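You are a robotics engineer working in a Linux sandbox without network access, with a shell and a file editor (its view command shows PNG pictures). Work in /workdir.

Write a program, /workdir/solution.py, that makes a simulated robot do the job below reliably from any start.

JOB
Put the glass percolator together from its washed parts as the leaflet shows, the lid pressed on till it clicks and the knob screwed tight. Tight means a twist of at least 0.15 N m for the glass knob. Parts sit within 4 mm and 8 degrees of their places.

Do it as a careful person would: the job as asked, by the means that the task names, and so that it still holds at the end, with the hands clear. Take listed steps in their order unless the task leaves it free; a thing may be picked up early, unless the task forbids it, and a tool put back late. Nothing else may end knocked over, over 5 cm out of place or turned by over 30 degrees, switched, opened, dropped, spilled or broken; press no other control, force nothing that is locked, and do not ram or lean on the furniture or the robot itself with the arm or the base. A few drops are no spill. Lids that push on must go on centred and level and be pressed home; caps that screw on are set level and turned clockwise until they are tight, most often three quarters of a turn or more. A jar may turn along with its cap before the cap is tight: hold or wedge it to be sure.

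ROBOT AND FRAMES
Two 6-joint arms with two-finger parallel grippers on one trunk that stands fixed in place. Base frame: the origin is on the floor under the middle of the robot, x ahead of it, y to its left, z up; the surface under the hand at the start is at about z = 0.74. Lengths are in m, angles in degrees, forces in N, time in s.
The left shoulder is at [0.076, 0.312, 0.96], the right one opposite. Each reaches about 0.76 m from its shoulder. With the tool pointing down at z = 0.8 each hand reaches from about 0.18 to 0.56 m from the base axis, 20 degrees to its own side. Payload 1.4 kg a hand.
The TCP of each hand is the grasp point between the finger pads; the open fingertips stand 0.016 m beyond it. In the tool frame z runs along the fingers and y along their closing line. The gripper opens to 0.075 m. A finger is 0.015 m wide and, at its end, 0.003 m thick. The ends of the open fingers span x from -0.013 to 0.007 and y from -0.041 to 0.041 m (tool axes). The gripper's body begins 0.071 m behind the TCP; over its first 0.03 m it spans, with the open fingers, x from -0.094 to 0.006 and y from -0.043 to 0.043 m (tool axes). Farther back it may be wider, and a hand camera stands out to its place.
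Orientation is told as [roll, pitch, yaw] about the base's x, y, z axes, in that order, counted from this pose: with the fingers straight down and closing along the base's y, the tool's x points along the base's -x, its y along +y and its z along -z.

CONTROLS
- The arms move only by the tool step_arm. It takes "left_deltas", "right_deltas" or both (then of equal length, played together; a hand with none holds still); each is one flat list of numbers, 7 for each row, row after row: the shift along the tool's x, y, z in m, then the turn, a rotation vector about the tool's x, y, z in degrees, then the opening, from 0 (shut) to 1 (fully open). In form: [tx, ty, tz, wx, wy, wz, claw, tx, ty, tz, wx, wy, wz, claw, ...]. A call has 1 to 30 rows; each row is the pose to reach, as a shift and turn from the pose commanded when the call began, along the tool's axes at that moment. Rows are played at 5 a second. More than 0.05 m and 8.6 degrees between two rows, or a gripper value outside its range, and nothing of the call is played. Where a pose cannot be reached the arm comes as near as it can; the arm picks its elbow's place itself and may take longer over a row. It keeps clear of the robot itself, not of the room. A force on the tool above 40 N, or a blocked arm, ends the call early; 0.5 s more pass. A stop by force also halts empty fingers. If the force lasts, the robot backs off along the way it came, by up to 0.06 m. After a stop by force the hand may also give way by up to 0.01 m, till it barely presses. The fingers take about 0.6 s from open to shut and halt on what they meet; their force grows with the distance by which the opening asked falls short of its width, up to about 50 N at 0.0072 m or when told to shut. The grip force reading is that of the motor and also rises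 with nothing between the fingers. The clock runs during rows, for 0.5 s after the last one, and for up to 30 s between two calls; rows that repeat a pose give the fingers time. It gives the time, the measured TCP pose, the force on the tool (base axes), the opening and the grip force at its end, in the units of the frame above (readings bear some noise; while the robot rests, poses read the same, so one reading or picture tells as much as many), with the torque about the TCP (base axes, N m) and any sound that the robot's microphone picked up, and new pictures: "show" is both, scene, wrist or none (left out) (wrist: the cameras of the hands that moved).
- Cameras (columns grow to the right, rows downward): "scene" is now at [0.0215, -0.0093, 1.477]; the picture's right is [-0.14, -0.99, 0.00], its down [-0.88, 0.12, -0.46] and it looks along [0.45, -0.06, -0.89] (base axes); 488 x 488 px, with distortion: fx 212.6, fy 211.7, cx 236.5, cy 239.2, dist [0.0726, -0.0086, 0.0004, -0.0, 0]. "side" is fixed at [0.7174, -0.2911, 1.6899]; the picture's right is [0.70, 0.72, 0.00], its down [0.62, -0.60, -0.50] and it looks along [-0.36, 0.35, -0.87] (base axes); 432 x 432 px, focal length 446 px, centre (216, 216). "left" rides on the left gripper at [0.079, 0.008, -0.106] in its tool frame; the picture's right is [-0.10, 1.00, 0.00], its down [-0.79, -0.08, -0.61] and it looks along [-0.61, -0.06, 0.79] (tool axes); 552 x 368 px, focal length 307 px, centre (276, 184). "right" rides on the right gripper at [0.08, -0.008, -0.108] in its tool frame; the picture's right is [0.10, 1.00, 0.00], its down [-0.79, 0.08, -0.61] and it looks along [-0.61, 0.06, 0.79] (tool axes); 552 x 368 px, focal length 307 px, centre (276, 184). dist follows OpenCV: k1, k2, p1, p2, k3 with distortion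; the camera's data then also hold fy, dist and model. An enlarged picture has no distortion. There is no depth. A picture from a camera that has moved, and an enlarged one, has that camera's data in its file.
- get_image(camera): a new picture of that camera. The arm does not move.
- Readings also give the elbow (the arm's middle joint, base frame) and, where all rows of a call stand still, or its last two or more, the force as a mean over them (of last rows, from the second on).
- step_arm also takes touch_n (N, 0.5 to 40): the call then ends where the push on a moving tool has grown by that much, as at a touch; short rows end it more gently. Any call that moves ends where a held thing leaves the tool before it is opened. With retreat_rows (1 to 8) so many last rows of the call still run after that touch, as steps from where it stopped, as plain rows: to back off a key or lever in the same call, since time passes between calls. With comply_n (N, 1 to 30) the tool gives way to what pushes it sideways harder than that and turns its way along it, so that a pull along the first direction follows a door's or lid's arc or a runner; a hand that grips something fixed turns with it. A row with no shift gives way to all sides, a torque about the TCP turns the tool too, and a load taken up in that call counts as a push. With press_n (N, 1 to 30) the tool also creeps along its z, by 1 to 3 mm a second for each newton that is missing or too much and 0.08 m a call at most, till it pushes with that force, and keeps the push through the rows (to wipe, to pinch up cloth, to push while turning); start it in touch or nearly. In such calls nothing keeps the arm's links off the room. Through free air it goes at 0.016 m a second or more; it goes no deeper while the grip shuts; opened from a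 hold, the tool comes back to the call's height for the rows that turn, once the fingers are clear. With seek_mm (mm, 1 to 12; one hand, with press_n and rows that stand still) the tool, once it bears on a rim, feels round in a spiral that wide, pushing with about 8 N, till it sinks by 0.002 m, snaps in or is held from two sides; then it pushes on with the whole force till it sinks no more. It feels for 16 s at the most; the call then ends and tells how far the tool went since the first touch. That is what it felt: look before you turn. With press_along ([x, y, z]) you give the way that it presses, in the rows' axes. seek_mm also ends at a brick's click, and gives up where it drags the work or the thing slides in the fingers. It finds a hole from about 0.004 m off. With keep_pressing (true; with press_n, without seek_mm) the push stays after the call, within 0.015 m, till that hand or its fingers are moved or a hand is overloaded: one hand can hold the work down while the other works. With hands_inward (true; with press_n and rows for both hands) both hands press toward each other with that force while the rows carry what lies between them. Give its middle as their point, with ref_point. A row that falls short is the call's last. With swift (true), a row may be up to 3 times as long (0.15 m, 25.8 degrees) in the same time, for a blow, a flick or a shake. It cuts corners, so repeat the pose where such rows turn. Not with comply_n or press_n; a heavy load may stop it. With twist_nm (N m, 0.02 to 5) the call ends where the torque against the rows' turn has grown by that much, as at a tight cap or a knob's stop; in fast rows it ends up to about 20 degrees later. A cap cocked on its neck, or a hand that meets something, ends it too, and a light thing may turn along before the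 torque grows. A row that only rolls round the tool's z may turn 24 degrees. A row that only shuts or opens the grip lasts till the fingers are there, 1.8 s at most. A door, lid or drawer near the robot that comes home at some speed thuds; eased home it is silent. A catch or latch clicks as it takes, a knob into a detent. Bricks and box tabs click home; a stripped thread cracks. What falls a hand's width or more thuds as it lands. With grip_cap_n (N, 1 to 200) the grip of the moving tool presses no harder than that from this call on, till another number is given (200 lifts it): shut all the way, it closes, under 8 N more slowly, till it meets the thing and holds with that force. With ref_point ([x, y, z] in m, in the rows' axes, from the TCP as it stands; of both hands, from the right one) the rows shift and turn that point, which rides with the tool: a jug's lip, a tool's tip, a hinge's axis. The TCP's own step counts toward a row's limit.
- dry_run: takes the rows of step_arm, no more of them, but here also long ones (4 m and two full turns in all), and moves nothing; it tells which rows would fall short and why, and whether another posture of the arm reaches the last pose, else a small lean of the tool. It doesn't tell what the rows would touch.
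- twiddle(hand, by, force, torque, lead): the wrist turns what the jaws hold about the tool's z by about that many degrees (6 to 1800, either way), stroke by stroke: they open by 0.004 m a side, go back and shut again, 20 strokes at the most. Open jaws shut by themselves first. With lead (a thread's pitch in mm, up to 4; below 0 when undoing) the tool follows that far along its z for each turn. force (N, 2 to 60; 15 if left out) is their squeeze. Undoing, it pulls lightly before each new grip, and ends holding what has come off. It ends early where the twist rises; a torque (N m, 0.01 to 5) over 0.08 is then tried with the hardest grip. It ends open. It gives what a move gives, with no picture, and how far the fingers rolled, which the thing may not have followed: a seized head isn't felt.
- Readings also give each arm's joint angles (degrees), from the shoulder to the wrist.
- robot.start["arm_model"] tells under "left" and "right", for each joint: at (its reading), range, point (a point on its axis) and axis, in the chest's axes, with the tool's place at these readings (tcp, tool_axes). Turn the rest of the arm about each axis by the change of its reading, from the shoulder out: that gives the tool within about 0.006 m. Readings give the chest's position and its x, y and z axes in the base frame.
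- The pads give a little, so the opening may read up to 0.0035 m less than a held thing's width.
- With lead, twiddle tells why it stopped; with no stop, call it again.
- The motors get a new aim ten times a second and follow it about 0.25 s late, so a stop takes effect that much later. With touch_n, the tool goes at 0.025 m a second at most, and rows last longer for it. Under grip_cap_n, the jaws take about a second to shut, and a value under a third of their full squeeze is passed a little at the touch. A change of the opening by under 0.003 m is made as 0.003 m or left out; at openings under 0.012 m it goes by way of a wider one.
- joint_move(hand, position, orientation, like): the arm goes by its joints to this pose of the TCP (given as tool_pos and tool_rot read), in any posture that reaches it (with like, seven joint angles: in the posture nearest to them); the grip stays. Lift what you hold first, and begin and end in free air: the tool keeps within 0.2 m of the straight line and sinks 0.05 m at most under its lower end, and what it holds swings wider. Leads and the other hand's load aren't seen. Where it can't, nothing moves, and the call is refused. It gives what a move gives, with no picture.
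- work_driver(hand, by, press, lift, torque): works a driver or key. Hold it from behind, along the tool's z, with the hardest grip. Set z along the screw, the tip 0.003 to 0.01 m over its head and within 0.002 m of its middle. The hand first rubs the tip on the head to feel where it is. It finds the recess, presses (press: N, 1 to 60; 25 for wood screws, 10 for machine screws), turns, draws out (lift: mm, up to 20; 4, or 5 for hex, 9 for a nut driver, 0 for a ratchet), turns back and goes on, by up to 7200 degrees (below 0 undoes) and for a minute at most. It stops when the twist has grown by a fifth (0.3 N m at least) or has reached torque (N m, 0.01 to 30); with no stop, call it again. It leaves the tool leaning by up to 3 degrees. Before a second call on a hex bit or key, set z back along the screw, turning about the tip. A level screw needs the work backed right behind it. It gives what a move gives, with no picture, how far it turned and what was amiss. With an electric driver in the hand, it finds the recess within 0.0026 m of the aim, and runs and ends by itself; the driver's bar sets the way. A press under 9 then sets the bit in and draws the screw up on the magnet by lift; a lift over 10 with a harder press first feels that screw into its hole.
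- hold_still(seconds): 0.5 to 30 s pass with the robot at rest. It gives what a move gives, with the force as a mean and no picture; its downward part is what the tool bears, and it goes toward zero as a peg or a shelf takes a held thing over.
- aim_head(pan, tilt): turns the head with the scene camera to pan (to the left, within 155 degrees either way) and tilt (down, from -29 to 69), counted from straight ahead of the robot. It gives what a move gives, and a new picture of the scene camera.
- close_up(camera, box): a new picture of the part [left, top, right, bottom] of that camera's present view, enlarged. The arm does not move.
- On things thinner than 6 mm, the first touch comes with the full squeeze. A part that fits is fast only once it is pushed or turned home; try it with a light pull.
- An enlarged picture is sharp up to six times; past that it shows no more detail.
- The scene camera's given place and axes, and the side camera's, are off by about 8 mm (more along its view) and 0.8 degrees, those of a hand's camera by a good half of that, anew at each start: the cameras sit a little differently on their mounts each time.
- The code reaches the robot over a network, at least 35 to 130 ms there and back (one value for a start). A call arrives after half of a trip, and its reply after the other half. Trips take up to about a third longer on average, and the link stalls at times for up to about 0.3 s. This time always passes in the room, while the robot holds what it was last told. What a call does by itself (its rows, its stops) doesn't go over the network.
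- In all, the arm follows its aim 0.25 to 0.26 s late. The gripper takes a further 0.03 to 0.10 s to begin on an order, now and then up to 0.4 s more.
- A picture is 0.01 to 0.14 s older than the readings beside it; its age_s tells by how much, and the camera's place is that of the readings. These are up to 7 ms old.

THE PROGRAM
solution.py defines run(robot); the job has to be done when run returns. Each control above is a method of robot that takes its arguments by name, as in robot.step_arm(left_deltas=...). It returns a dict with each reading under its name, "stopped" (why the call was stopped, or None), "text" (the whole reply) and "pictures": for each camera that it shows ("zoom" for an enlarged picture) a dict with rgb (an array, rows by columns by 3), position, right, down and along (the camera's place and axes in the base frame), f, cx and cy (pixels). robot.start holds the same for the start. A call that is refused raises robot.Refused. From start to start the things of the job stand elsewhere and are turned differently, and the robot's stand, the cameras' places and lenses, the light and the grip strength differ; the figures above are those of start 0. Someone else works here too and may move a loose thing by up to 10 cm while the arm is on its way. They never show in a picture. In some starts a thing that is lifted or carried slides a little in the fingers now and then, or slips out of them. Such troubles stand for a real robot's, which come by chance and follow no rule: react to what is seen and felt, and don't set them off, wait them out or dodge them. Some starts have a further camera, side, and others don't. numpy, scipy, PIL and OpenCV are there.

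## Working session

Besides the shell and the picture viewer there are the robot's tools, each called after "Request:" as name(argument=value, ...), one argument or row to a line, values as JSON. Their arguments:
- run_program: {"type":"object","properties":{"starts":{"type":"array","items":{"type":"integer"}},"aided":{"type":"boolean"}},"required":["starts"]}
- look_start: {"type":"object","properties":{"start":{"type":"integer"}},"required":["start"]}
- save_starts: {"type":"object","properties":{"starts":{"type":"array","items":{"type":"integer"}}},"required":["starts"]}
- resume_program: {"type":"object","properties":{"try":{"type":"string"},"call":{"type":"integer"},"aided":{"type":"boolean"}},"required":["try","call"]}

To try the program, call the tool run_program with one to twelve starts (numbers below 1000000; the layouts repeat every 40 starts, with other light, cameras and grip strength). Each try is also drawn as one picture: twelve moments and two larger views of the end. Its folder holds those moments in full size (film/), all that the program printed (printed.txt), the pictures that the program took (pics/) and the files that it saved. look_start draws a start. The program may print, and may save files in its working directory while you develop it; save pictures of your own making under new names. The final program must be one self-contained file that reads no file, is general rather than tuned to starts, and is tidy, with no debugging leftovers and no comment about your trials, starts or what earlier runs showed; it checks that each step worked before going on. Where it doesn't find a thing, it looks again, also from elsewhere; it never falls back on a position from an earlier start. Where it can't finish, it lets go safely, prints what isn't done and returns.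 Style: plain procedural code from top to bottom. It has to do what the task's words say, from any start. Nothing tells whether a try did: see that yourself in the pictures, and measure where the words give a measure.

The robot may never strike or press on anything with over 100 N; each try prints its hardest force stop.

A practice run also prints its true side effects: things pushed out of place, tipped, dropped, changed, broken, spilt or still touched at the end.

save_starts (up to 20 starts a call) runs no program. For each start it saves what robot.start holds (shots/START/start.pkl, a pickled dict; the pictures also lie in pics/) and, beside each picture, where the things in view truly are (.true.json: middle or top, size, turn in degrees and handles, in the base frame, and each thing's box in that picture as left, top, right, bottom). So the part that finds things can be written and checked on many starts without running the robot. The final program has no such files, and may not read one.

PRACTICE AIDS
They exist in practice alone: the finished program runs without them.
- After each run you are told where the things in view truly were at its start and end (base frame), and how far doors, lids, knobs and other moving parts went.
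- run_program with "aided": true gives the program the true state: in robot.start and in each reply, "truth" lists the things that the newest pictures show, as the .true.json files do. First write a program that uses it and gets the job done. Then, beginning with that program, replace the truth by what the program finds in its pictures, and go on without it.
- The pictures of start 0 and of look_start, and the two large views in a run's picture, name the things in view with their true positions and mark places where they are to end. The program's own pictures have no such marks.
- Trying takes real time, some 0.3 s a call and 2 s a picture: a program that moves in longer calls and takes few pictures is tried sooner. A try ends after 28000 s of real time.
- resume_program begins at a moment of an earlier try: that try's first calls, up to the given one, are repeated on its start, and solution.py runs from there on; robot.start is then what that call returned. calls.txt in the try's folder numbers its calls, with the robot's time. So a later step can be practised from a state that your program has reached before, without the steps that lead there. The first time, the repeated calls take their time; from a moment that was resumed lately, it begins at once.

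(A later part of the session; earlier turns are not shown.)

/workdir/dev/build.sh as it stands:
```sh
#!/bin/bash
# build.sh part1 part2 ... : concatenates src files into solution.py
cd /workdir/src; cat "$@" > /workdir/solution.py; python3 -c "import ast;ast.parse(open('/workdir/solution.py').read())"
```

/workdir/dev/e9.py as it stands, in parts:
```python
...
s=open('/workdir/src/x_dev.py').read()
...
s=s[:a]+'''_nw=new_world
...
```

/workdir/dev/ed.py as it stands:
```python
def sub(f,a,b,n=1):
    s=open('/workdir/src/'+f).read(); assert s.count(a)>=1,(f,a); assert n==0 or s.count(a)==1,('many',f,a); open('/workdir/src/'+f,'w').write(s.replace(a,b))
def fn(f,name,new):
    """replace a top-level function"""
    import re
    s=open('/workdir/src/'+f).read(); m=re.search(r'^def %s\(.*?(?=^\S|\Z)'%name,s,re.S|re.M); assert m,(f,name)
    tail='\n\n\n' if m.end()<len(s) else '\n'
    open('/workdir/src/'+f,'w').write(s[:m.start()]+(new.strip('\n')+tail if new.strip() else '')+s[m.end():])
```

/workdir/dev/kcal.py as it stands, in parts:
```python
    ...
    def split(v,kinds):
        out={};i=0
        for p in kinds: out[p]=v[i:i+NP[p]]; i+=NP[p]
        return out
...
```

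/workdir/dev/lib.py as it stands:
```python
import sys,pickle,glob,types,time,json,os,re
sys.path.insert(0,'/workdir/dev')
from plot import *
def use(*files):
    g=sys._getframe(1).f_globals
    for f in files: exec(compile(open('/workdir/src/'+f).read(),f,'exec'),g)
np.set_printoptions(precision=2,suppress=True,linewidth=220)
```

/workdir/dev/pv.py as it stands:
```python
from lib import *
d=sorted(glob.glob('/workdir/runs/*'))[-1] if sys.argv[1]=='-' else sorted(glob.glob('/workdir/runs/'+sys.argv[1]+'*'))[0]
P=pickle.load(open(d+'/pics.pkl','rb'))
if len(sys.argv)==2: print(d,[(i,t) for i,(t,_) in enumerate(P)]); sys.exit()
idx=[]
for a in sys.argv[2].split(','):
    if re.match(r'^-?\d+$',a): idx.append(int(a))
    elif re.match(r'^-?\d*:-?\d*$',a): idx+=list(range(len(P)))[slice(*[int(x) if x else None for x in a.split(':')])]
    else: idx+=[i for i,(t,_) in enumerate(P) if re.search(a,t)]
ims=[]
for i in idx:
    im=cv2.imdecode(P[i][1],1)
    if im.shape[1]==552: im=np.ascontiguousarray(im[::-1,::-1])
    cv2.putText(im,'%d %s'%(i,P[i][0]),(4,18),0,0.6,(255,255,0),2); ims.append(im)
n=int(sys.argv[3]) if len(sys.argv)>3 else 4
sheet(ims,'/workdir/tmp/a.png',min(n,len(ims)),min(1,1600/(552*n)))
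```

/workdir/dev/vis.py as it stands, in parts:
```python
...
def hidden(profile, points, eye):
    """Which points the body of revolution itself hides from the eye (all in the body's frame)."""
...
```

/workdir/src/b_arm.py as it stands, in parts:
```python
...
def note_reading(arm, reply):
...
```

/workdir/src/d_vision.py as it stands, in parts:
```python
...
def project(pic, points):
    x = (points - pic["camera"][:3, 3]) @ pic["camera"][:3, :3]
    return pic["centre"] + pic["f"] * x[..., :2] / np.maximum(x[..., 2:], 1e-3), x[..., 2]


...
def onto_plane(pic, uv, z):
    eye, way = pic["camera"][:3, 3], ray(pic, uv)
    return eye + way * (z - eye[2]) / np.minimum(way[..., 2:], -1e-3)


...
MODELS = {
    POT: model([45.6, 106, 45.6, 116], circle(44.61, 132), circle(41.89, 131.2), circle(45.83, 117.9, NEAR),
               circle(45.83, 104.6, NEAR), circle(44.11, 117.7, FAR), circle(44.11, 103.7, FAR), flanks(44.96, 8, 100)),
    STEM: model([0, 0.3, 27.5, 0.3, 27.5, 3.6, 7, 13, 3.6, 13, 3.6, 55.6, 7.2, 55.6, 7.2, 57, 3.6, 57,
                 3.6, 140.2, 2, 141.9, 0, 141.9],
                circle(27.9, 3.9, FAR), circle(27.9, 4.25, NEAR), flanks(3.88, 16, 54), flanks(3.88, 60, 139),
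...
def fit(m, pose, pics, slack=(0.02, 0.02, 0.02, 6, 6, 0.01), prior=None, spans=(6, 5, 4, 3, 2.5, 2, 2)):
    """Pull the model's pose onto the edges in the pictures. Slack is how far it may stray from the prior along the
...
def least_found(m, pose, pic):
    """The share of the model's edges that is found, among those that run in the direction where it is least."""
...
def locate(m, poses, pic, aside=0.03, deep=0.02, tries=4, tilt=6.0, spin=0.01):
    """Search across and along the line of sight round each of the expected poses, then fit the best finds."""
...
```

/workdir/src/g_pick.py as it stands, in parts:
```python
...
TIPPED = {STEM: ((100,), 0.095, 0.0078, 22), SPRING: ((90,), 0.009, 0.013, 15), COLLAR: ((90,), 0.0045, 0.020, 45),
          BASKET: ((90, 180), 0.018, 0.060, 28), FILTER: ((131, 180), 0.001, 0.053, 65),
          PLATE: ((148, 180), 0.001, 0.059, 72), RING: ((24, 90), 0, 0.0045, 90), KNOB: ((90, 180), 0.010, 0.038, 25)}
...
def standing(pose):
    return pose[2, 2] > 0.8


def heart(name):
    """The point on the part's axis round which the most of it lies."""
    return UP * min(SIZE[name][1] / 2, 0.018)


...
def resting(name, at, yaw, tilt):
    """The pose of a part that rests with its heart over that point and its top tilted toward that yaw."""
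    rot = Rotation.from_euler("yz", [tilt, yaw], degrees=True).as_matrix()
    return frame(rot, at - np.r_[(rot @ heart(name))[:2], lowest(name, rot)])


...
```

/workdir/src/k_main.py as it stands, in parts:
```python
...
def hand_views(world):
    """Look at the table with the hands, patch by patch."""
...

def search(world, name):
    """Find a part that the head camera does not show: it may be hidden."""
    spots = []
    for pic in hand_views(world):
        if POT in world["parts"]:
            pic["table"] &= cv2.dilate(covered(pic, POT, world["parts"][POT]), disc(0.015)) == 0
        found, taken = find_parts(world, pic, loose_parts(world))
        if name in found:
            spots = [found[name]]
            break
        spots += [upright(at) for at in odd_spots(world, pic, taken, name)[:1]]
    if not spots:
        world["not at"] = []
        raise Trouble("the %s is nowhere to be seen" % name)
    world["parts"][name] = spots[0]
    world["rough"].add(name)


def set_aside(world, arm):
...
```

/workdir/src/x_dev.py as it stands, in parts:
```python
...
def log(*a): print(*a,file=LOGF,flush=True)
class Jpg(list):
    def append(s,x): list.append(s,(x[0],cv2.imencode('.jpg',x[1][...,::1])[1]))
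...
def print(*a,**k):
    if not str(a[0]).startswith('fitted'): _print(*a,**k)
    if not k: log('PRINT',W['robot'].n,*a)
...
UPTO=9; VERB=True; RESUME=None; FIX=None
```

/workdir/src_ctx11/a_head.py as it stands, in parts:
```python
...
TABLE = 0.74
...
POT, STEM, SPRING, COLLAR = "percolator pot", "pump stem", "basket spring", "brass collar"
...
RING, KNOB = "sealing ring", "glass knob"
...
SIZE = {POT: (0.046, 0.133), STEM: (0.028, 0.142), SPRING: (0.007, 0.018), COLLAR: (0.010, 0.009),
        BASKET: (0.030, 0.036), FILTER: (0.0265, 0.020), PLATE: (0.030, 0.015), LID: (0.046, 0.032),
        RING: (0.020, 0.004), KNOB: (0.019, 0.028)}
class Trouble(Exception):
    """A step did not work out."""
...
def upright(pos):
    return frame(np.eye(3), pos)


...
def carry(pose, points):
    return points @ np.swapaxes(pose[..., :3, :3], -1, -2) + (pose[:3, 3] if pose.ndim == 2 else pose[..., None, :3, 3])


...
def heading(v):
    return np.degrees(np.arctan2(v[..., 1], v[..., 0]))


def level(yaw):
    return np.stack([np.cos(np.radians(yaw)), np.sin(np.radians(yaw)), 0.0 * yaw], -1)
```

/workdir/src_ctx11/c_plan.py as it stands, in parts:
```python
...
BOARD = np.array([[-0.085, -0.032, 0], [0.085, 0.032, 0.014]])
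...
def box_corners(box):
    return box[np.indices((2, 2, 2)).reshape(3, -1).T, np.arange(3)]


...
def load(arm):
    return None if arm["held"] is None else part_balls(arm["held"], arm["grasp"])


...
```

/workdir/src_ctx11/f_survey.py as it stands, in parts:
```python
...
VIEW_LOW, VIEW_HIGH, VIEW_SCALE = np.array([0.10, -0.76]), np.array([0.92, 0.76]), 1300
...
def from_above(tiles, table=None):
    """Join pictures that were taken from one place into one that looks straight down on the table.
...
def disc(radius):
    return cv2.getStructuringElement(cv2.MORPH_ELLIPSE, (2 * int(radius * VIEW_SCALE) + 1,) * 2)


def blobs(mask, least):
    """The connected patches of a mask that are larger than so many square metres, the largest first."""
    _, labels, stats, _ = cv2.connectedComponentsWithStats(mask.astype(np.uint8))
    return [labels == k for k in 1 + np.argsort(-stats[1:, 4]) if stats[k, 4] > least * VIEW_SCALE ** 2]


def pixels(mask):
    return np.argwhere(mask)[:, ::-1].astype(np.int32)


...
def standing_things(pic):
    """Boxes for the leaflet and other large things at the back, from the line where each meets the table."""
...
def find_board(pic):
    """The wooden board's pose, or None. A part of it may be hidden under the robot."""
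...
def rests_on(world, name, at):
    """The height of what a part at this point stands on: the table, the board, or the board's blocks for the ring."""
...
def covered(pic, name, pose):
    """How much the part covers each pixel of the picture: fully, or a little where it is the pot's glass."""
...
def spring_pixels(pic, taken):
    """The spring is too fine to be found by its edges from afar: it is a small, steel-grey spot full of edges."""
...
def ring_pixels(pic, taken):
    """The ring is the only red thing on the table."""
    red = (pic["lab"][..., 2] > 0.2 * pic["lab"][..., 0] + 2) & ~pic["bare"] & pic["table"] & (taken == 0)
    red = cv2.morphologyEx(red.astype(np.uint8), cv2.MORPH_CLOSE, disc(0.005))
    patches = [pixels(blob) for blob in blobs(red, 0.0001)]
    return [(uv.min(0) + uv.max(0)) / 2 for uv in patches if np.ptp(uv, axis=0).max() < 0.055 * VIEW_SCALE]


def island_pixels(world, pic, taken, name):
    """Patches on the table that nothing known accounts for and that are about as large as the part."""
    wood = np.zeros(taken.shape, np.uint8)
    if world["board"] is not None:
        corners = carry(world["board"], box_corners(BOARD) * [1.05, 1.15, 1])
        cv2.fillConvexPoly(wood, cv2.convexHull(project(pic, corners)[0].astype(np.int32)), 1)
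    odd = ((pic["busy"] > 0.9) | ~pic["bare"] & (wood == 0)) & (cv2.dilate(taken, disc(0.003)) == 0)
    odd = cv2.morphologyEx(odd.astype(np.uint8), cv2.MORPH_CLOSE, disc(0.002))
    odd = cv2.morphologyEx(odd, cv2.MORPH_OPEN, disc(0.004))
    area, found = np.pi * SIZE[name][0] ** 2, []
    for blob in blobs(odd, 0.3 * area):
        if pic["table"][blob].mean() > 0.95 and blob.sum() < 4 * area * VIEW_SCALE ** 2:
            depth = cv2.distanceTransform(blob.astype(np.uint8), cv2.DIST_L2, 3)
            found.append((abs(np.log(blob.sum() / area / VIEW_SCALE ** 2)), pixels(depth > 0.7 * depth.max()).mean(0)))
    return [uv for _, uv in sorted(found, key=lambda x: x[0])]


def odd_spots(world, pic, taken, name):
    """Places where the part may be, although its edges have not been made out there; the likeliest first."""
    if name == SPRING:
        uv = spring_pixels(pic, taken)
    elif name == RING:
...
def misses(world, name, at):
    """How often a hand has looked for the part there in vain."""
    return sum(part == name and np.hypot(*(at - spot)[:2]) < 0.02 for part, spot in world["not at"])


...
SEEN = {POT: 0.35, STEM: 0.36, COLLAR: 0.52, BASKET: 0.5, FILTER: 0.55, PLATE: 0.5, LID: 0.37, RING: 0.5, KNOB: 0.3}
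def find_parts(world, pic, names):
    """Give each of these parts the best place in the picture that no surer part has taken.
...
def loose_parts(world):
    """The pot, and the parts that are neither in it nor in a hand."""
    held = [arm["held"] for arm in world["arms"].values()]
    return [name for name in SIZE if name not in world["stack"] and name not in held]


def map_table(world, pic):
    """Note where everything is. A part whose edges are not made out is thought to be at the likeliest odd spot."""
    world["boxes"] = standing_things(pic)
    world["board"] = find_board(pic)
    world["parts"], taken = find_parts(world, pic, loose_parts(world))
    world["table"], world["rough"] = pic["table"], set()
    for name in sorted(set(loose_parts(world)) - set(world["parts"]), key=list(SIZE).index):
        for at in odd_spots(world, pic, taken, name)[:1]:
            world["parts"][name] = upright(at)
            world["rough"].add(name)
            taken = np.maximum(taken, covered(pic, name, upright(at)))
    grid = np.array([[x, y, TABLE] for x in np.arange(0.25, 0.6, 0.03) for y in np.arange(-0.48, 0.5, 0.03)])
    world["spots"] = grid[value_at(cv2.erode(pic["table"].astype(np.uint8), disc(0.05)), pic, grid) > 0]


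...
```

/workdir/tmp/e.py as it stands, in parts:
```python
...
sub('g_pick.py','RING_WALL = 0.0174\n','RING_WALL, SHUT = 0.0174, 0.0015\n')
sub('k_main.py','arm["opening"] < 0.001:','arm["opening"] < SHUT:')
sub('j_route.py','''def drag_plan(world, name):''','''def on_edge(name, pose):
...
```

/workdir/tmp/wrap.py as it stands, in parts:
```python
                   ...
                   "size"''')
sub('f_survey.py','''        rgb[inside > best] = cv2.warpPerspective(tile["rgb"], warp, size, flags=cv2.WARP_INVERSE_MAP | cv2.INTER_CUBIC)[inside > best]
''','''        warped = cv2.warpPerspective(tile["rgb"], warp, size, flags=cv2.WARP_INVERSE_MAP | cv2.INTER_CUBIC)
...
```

View /workdir/tmp/a.png

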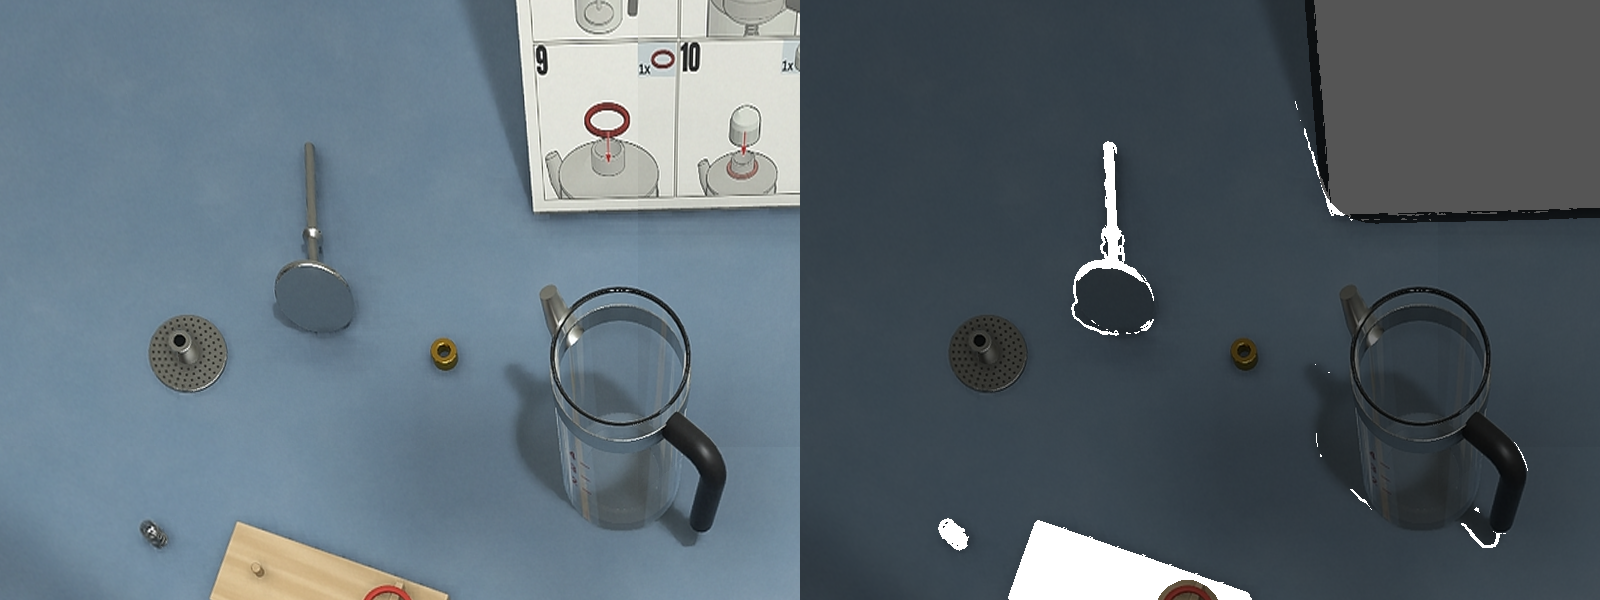

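```bash
cd /workdir; cp -r src src_ctx12; python3 - <<'E'
import sys; sys.path.insert(0,'dev')
from ed import *
fn('f_survey.py','island_pixels','''def island_pixels(world, pic, taken, name):
    """Patches on the table that nothing known accounts for and that are about as large as the part. Solid ones come
    first; but of a part that mirrors the table, only the outline shows."""
    wood = np.zeros(taken.shape, np.uint8)
    if world["board"] is not None:
        corners = carry(world["board"], box_corners(BOARD) * [1.05, 1.15, 1])
        cv2.fillConvexPoly(wood, cv2.convexHull(project(pic, corners)[0].astype(np.int32)), 1)
    odd = ((pic["busy"] > 0.9) | ~pic["bare"] & (wood == 0)) & (cv2.dilate(taken, disc(0.003)) == 0)
    odd = cv2.morphologyEx(odd.astype(np.uint8), cv2.MORPH_CLOSE, disc(0.002))
    area, found = np.pi * SIZE[name][0] ** 2, []
    for blob in blobs(cv2.morphologyEx(odd, cv2.MORPH_OPEN, disc(0.004)), 0.3 * area):
        if pic["table"][blob].mean() > 0.95 and blob.sum() < 4 * area * VIEW_SCALE ** 2:
            depth = cv2.distanceTransform(blob.astype(np.uint8), cv2.DIST_L2, 3)
            found.append((abs(np.log(blob.sum() / area / VIEW_SCALE ** 2)), pixels(depth > 0.7 * depth.max()).mean(0)))
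    for blob in blobs(odd & (wood == 0) & pic["table"], 0.15 * area):
        hull = cv2.convexHull(pixels(blob))
        size = cv2.contourArea(hull) / area / VIEW_SCALE ** 2
        if 0.5 < size < 4:
            found.append((2 + abs(np.log(size)), cv2.minEnclosingCircle(hull)[0]))
    return [uv for _, uv in sorted(found, key=lambda x: x[0])]
''')
fn('f_survey.py','odd_spots','''def fallen_stem(pic, spots):
    """The stem's pose, if it is found lying near one of these points."""
    tilt = TIPPED[STEM][0][0]
    for at in spots:
        poses = [resting(STEM, at - 0.04 * level(yaw), yaw, tilt) for yaw in np.arange(0, 360, 4.0)]
        pose, score, _ = locate(MODELS[STEM], poses, pic, 0.06, 0, 12, tilt=3)
        if score > SEEN[STEM] and least_found(MODELS[STEM], pose, pic) > score / 2:
            at = onto_plane(pic, project(pic, carry(pose, heart(STEM)))[0], carry(poses[0], heart(STEM))[2])
            return resting(STEM, np.r_[at[:2], TABLE], heading(pose[:3, 2]), tilt)
    return None


def guess_pose(world, pic, taken, name):
    """The likeliest pose for a part whose edges have not been made out upright, or None."""
    if name == SPRING:
        uv = spring_pixels(pic, taken)
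    elif name == RING:
        uv = ring_pixels(pic, taken)
    else:
        uv = island_pixels(world, pic, taken, name)
    spots = onto_plane(pic, np.reshape(uv, (-1, 2)), TABLE + (0.012 if name == RING else min(SIZE[name][1] / 2, 0.018)))
    spots = [np.r_[at[:2], rests_on(world, name, at)] for at in spots if at[0] < 0.76]
    fallen = fallen_stem(pic, spots[:4]) if name == STEM else None
    return next((upright(at) for at in spots if misses(world, name, at) == 0), None) if fallen is None else fallen
''')
sub('f_survey.py','''        for at in odd_spots(world, pic, taken, name)[:1]:
            world["parts"][name] = upright(at)
            world["rough"].add(name)
            taken = np.maximum(taken, covered(pic, name, upright(at)))
''','''        pose = guess_pose(world, pic, taken, name)
        if pose is not None:
            world["parts"][name] = pose
            world["rough"].add(name)
            taken = np.maximum(taken, covered(pic, name, pose))
''')
fn('k_main.py','search','''def search(world, name):
    """Find a part that the head camera does not show: it may be hidden."""
    poses = []
    for pic in hand_views(world):
        if POT in world["parts"]:
            pic["table"] &= cv2.dilate(covered(pic, POT, world["parts"][POT]), disc(0.015)) == 0
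        found, taken = find_parts(world, pic, loose_parts(world))
        pose = found[name] if name in found else guess_pose(world, pic, taken, name)
        if name in found or pose is not None and not standing(pose):
            poses = [pose]
            break
        poses += [] if pose is None else [pose]
    if not poses:
        world["not at"] = []
        raise Trouble("the %s is nowhere to be seen" % name)
    world["parts"][name] = poses[0]
    world["rough"].add(name)
''')
E
grep -n odd_spots src/*.py; cd dev; cat > t9.py <<'E'
from t5 import *
import time
for f in ['again2','again8','hand1','hand7','hand8']:
    d=pickle.load(open('/workdir/runs/068_start99/%s.pkl'%f,'rb')); tiles,TR=d[:2]
    pic=from_above(tiles,*d[2:]); w={'arms':{},'stack':{},'not at':[]}
    if len(d)==2: w["boxes"] = standing_things(pic); board = find_board(pic)
    w['board']=board; w["parts"], taken = find_parts(w, pic, loose_parts(w))
    t=time.time(); print(f,[k.split()[1] for k in w['parts']], np.round(island_pixels(w,pic,taken,STEM))); p=guess_pose(w,pic,taken,STEM); print(time.time()-t, None if p is None else (p[:3,3]*1000,p[:3,2]))
    if p is not None: print(fit(MODELS[STEM],p,[pic])[1],least_found(MODELS[STEM],p,pic))
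print(TR[STEM])
E
python3 t9.py
```

```text
again2 ['pot', 'lid', 'ring', 'filter', 'knob', 'basket', 'collar', 'plate'] [[1683.  103.]
 [ 662.  388.]]
0.6599092483520508 (array([550.83, 239.29, 767.89]), array([ 0.98,  0.09, -0.17]))
0.5741661139223943 0.5266228894260638
again8 ['pot', 'lid', 'ring', 'filter', 'knob', 'basket', 'collar', 'plate'] [[1683.  101.]
 [ 661.  390.]]
0.6819226741790771 (array([552.46, 239.2 , 767.89]), array([ 0.98,  0.09, -0.17]))
0.6048563146022959 0.22091661737742793
hand1 [] [[996. 538.]]
0.6616222858428955 (array([500.49,   5.77, 740.  ]), array([0., 0., 1.]))
0.0769329865128773 0.002060371987529475
hand7 ['plate', 'collar'] [[1006.  462.]
 [ 993.  638.]
 [ 637.  396.]]
1.7181298732757568 (array([550.66,  -3.16, 740.  ]), array([0., 0., 1.]))
0.041814697567040676 0.004879256832819583
hand8 ['plate'] [[585. 711.]
 [208. 488.]
 [660. 382.]]
1.7561390399932861 (array([555.  , 241.47, 767.89]), array([ 0.98,  0.11, -0.17]))
0.4945772109096283 0.06918272041417926
{'name': 'pump stem', 'centre': [0.641, 0.242, 0.756], 'size': [0.056, 0.056, 0.142], 'yaw': -89.0, 'tilt': 100, 'foot_top_z': [0.708, 0.804]}
```

```bash
cd /workdir; sed -n 36,41p runs/068_start99/calls.txt; cat > src/y_t.py <<'E'
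RESUME=('068_start99',8); UPTO=1
def FIX(w,robot):
    for a in w['arms'].values(): note_reading(a,robot.start); a['aim']=a['q']; a['gap']=a['opening']
    w['handled']=STEM; robot.n=38
E
dev/b.sh x_dev.py y_t.py
```

```text
36 51.2 s step_arm
37 52.9 s step_arm
38 54.5 s step_arm
39 54.5 s get_image
40 56.5 s step_arm
41 63.1 s step_arm
```

Request:
resume_program(
  try="runs/068_start99",
  call=38,
  aided=true,
)

```text
start 99: the program ran to its end; ended at 245 s after 127 calls; force stops 0; side effects: none; picture: runs/069_start99/film.png
truly, at the start (base frame, m): percolator pot middle [0.449, -0.001, 0.806], turned -133.0 degrees; pump stem middle [0.524, 0.234, 0.811], turned -57.0 degrees; basket spring middle [0.406, 0.364, 0.749], turned -100.0 degrees; brass collar middle [0.548, 0.144, 0.744], turned 28.0 degrees; coffee basket middle [0.4, -0.203, 0.758], turned 66.0 degrees; mesh filter middle [0.482, -0.314, 0.75], turned 52.0 degrees; spreader plate middle [0.551, 0.343, 0.748], turned 17.0 degrees; sealing ring middle [0.341, 0.184, 0.762], turned -109.0 degrees; pot lid middle [0.355, -0.339, 0.756], turned -166.0 degrees; glass knob middle [0.514, -0.394, 0.754], turned -118.0 degrees; draining board middle [0.357, 0.231, 0.75], turned -109.0 degrees
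truly, at the end (base frame, m): percolator pot middle [0.449, -0.001, 0.806], turned -133.0 degrees; pump stem middle [0.459, 0.008, 0.815], turned -90.0 degrees; basket spring middle [0.406, 0.364, 0.749], turned -100.0 degrees; brass collar middle [0.548, 0.144, 0.744], turned 28.0 degrees; coffee basket middle [0.4, -0.203, 0.758], turned 66.0 degrees; mesh filter middle [0.482, -0.314, 0.75], turned 52.0 degrees; spreader plate middle [0.551, 0.343, 0.748], turned 17.0 degrees; sealing ring middle [0.341, 0.184, 0.762], turned -109.0 degrees; pot lid middle [0.355, -0.339, 0.756], turned -166.0 degrees; glass knob middle [0.514, -0.394, 0.754], turned -118.0 degrees; draining board middle [0.357, 0.231, 0.75], turned -109.0 degrees
giving up: upto
not done: basket spring, brass collar, coffee basket, mesh filter, spreader plate, pot lid, sealing ring, glass knob
END 155s [('stem', 4, 0), ('spring', 0, 0), ('collar', 0, 0), ('basket', 0, 0), ('filter', 0, 0), ('plate', 0, 0), ('lid', 0, 0), ('ring', 20, 0), ('knob', 0, 0)]
```

```bash
cd /workdir; cut -c1-220 runs/069_start99/log.txt; python3 dev/pv.py 069_start99 0:30 6
```

```text
STATE 38 pump stem
survey {'pot': [-17.0, 4.0, 0.0], 'lid': [-17.0, 8.0, 0.0], 'ring': [-16.0, 3.0, 0.0], 'filter': [-19.0, 9.0, 0.0], 'knob': [-20.0, 11.0, 0.0], 'basket': [-18.0, 6.0, 0.0], 'collar': [-19.0, 4.0, 0.0], 'plate': [-19.0, 3
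  51 route stem cost=12.23 left=1.0 yaw=5.52 pitch=-34.0 goal=[  0.28   0.45   0.74  95.52 -34.  ]
   look pump stem s0.47 d [ 40.21  -0.23 -12.02] tilt [56.55  5.63]
  tipped pump stem s0.40 at [574.85 236.34 766.9 ] axis [ 0.98  0.11 -0.14]
  tipped pump stem s0.36 at [575.47 236.18 766.32] axis [ 0.98  0.11 -0.14]
   look pump stem s0.24 d [-1.25 -2.67 -1.65] tilt [56.54  4.65]
   look pump stem s0.29 d [-14.04  -2.98   8.99] tilt [56.11  4.02]
   look pump stem s0.38 d [-3.78 -8.39  0.81] tilt [56.57  5.47]
   look pump stem s0.42 d [-3.19 -9.86  1.01] tilt [56.75  3.83]
   look pump stem s0.45 d [-2.99 -1.25  0.07] tilt [56.54  5.12]
  81 picked stem grasp=[ 72.28   0.09 -53.97] open=6.7 pitch=-131.25 roll=-0.57 true-pot [183.95 229.37] z 21 tilt 100 | bel [129.61 216.04  84.66] F [-1. -1. -1.]
  84 down stem  true-pot [-185.05  494.37] z -35 tilt 100 | bel [-161.76  419.35   21.92] F [-2. -1.  1.]
  86 route stem cost=4.23 left=1.0 yaw=94.93 pitch=36.0 goal=[  0.37   0.48   0.74  30.12 -46.  ]
   look pump stem s0.49 d [-6.13 -0.56 -6.51] tilt [-4.44 56.4 ]
  tipped pump stem s0.48 at [271.94 430.56 761.08] axis [-0.08  0.98 -0.16]
  tipped pump stem s0.53 at [272.05 430.22 759.88] axis [-0.08  0.98 -0.16]
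   look pump stem s0.52 d [ 1.81 -0.34 -0.88] tilt [-4.19 56.15]
   look pump stem s0.51 d [1.14 0.64 1.4 ] tilt [-4.07 56.2 ]
   look pump stem s0.54 d [ 0.37 -0.03  0.47] tilt [-4.43 56.14]
  111 picked stem grasp=[85.16 -0.28 50.63] open=7.0 pitch=-64.54 roll=0.05 true-pot [-184.05  496.37] z 22 tilt 100 | bel [-164.85  421.07   79.79] F [-0. -0. -1.]
  115 down stem  true-pot [-78.05 477.37] z -3 tilt 13 | bel [-74.44 466.31   3.49] F [-1. -1.  1.]
  117 route stem cost=0.43 left=1.0 yaw=30.17 pitch=-28.0 goal=0.0
   look pump stem s0.59 d [-6.88  1.7  -3.07] tilt [-0.15 -1.51]
   look pump stem s0.64 d [ 4.4  -1.34 -0.56] tilt [0.08 0.03]
   look pump stem s0.61 d [ 0.36 -0.8   0.16] tilt [0.23 0.18]
   look pump stem s0.56 d [-0.82 -0.59  0.78] tilt [0.07 0.18]
  132 picked stem grasp=[48.06 -0.1  99.04] open=6.7 pitch=-27.98 roll=0.09 true-pot [-93.05 468.37] z 59 tilt 0 | bel [-71.67 463.79  59.42] F [-0.  0. -1.]
   look pump stem s0.53 d [ 0.84 -0.59 -0.57] tilt [ 8.25 -6.22]
   look percolator pot s0.70 d [20.8  -1.35  3.23] tilt [-0.51 -0.07]
   look pump stem s0.60 d [-0.01 -0.14 -0.14] tilt [ 0.17 -0.14]
   look percolator pot s0.66 d [ 0.02 -2.89  0.74] tilt [-0.02  0.12]
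  141 line stem step=[ 0.13  0.9  -0.65] miss=2.79 q=[36.54 33.98 82.78 34.49 90.68 -0.1 ]
   look percolator pot s0.67 d [ 0.74  1.36 -0.12] tilt [0.04 0.1 ]
  150 line stem step=[-0.21  0.89  0.05] miss=1.54 q=[36.71 33.98 82.8  33.8  90.7  -0.1 ]
  154 entered stem ok=1.0 true-pot [-1.05  0.37] z 26 tilt 1 | bel [-2.01 -1.   26.31] F [-0.  1.  0.]
  156 lowered stem  true-pot [-1.05  0.37] z 7 tilt 0 | bel [-0.66 -1.3   5.84] F [-0.  1. -0.]
  159 released stem  true-pot [1.95 0.37] z 4 tilt 0 F [ 2. -2. -0.]
   look percolator pot s0.66 d [-0.64 -0.38  0.34] tilt [-0.04  0.33]
   stacked pump stem s0.45 top [  1.02  -0.44 146.15] z 4.2 tilt [-0.18  0.3 ]
PRINT 161 fitted: the pump stem
PRINT 161 giving up: upto
PRINT 164 not done: basket spring, brass collar, coffee basket, mesh filter, spreader plate, pot lid, sealing ring, glass knob
PRINT 165 END 155s [('stem', 4, 0), ('spring', 0, 0), ('collar', 0, 0), ('basket', 0, 0), ('filter', 0, 0), ('plate', 0, 0), ('lid', 0, 0), ('ring', 20, 0), ('knob', 0, 0)]
left err [  0.52   0.15  -0.03   0.74  -1.44   0.47   0.23  -0.72 -10.04   9.13  -3.72] kick [0.49 3.34 1.   1.52 1.15 0.92 0.76 1.6  1.   1.23 1.15 0.92]
right err [ 0.    0.02  0.01  0.13 -0.01  0.   -0.   -0.94 -0.91  0.11 -8.46] kick [0.52 1.6  1.   1.3  1.15 0.92 0.52 1.6  1.   1.3  1.15 0.92]
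peak MB 389
```

View /workdir/tmp/a.png

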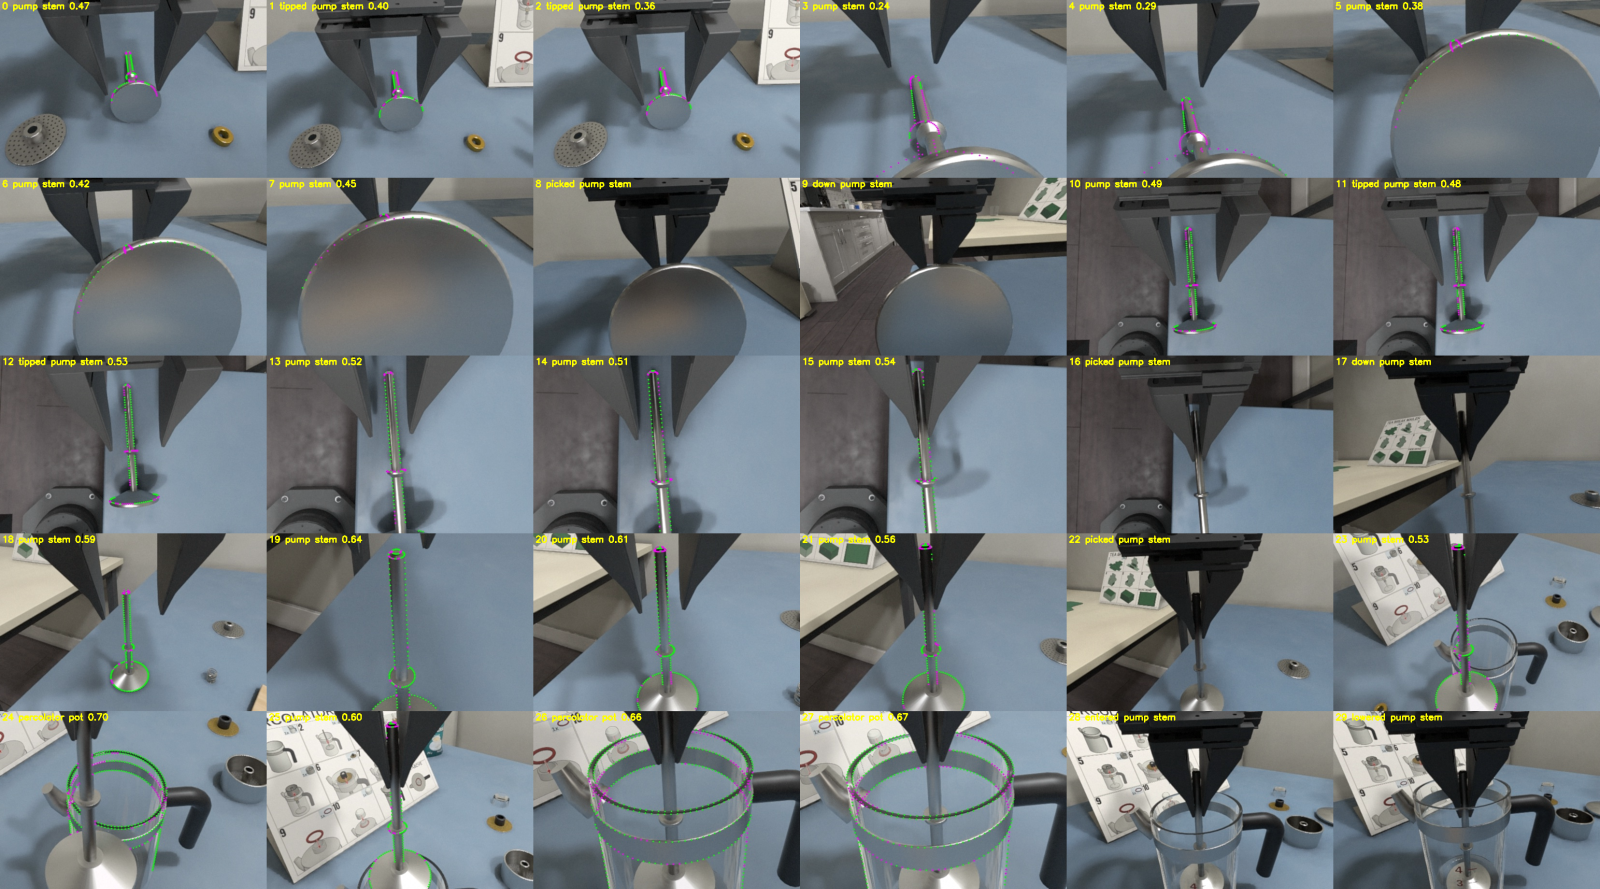

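```bash
cd /workdir; ls; wc -l src/*.py; cat dev/b.sh; cat dev/final.py
```

```text
dev
pics
runs
shots
solution.py
src
src_ctx10
src_ctx11
src_ctx12
src_ctx2
src_ctx3
src_ctx4
src_ctx5
src_ctx6
src_ctx7
src_ctx8
src_ctx9
start0
tmp
    88 src/a_head.py
   213 src/b_arm.py
   154 src/c_plan.py
   332 src/d_vision.py
   100 src/e_eye.py
   322 src/f_survey.py
   358 src/g_pick.py
   361 src/h_place.py
   105 src/i_knob.py
   230 src/j_route.py
   204 src/k_main.py
    62 src/x_collect.py
   146 src/x_dev.py
    62 src/x_survey.py
    15 src/x_t.py
     4 src/y_t.py
  2756 total
#!/bin/bash
cd /workdir; dev/build.sh $(cd src; ls [a-w]_*.py) "$@"
import glob,re,ast,sys
src=''.join(open(f).read().strip('\n')+'\n\n\n' for f in sorted(glob.glob('/workdir/src/[a-w]_*.py')))
src=''.join(l for l in src.splitlines(True) if not re.match(r'\s*note\(',l)).rstrip('\n')+'\n'
tree=ast.parse(src)
out=sys.argv[1] if len(sys.argv)>1 else '/workdir/solution.py'
open(out,'w').write(src)
loads=[n.id for n in ast.walk(tree) if isinstance(n,ast.Name) and isinstance(n.ctx,ast.Load)]
top=set()
for n in tree.body:
    if isinstance(n,(ast.FunctionDef,ast.ClassDef)): top.add(n.name)
    elif isinstance(n,ast.Assign): top|={x.id for t in n.targets for x in ast.walk(t) if isinstance(x,ast.Name)}
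    elif isinstance(n,(ast.Import,ast.ImportFrom)): top|={(a.asname or a.name) for a in n.names}
print('unused top',[t for t in top if t not in loads])
import builtins
for f in tree.body:
    if isinstance(f,ast.FunctionDef):
        st={n.id for n in ast.walk(f) if isinstance(n,ast.Name) and isinstance(n.ctx,ast.Store)}|{a.arg for a in ast.walk(f) if isinstance(a,ast.arg)}|{h.name for h in ast.walk(f) if isinstance(h,ast.ExceptHandler) and h.name}
        ld={n.id for n in ast.walk(f) if isinstance(n,ast.Name) and isinstance(n.ctx,ast.Load)}
        if st-ld-{'_'}: print(f.name,'unused',st-ld-{'_'})
        if ld-st-top-set(dir(builtins)): print(f.name,'UNDEFINED',ld-st-top-set(dir(builtins)))
        if st&top: print(f.name,'shadows',st&top)
L=src.splitlines(); print(len(L),'lines; over 130:',sum(len(l)>130 for l in L),'over 120:',sum(len(l)>120 for l in L))
```

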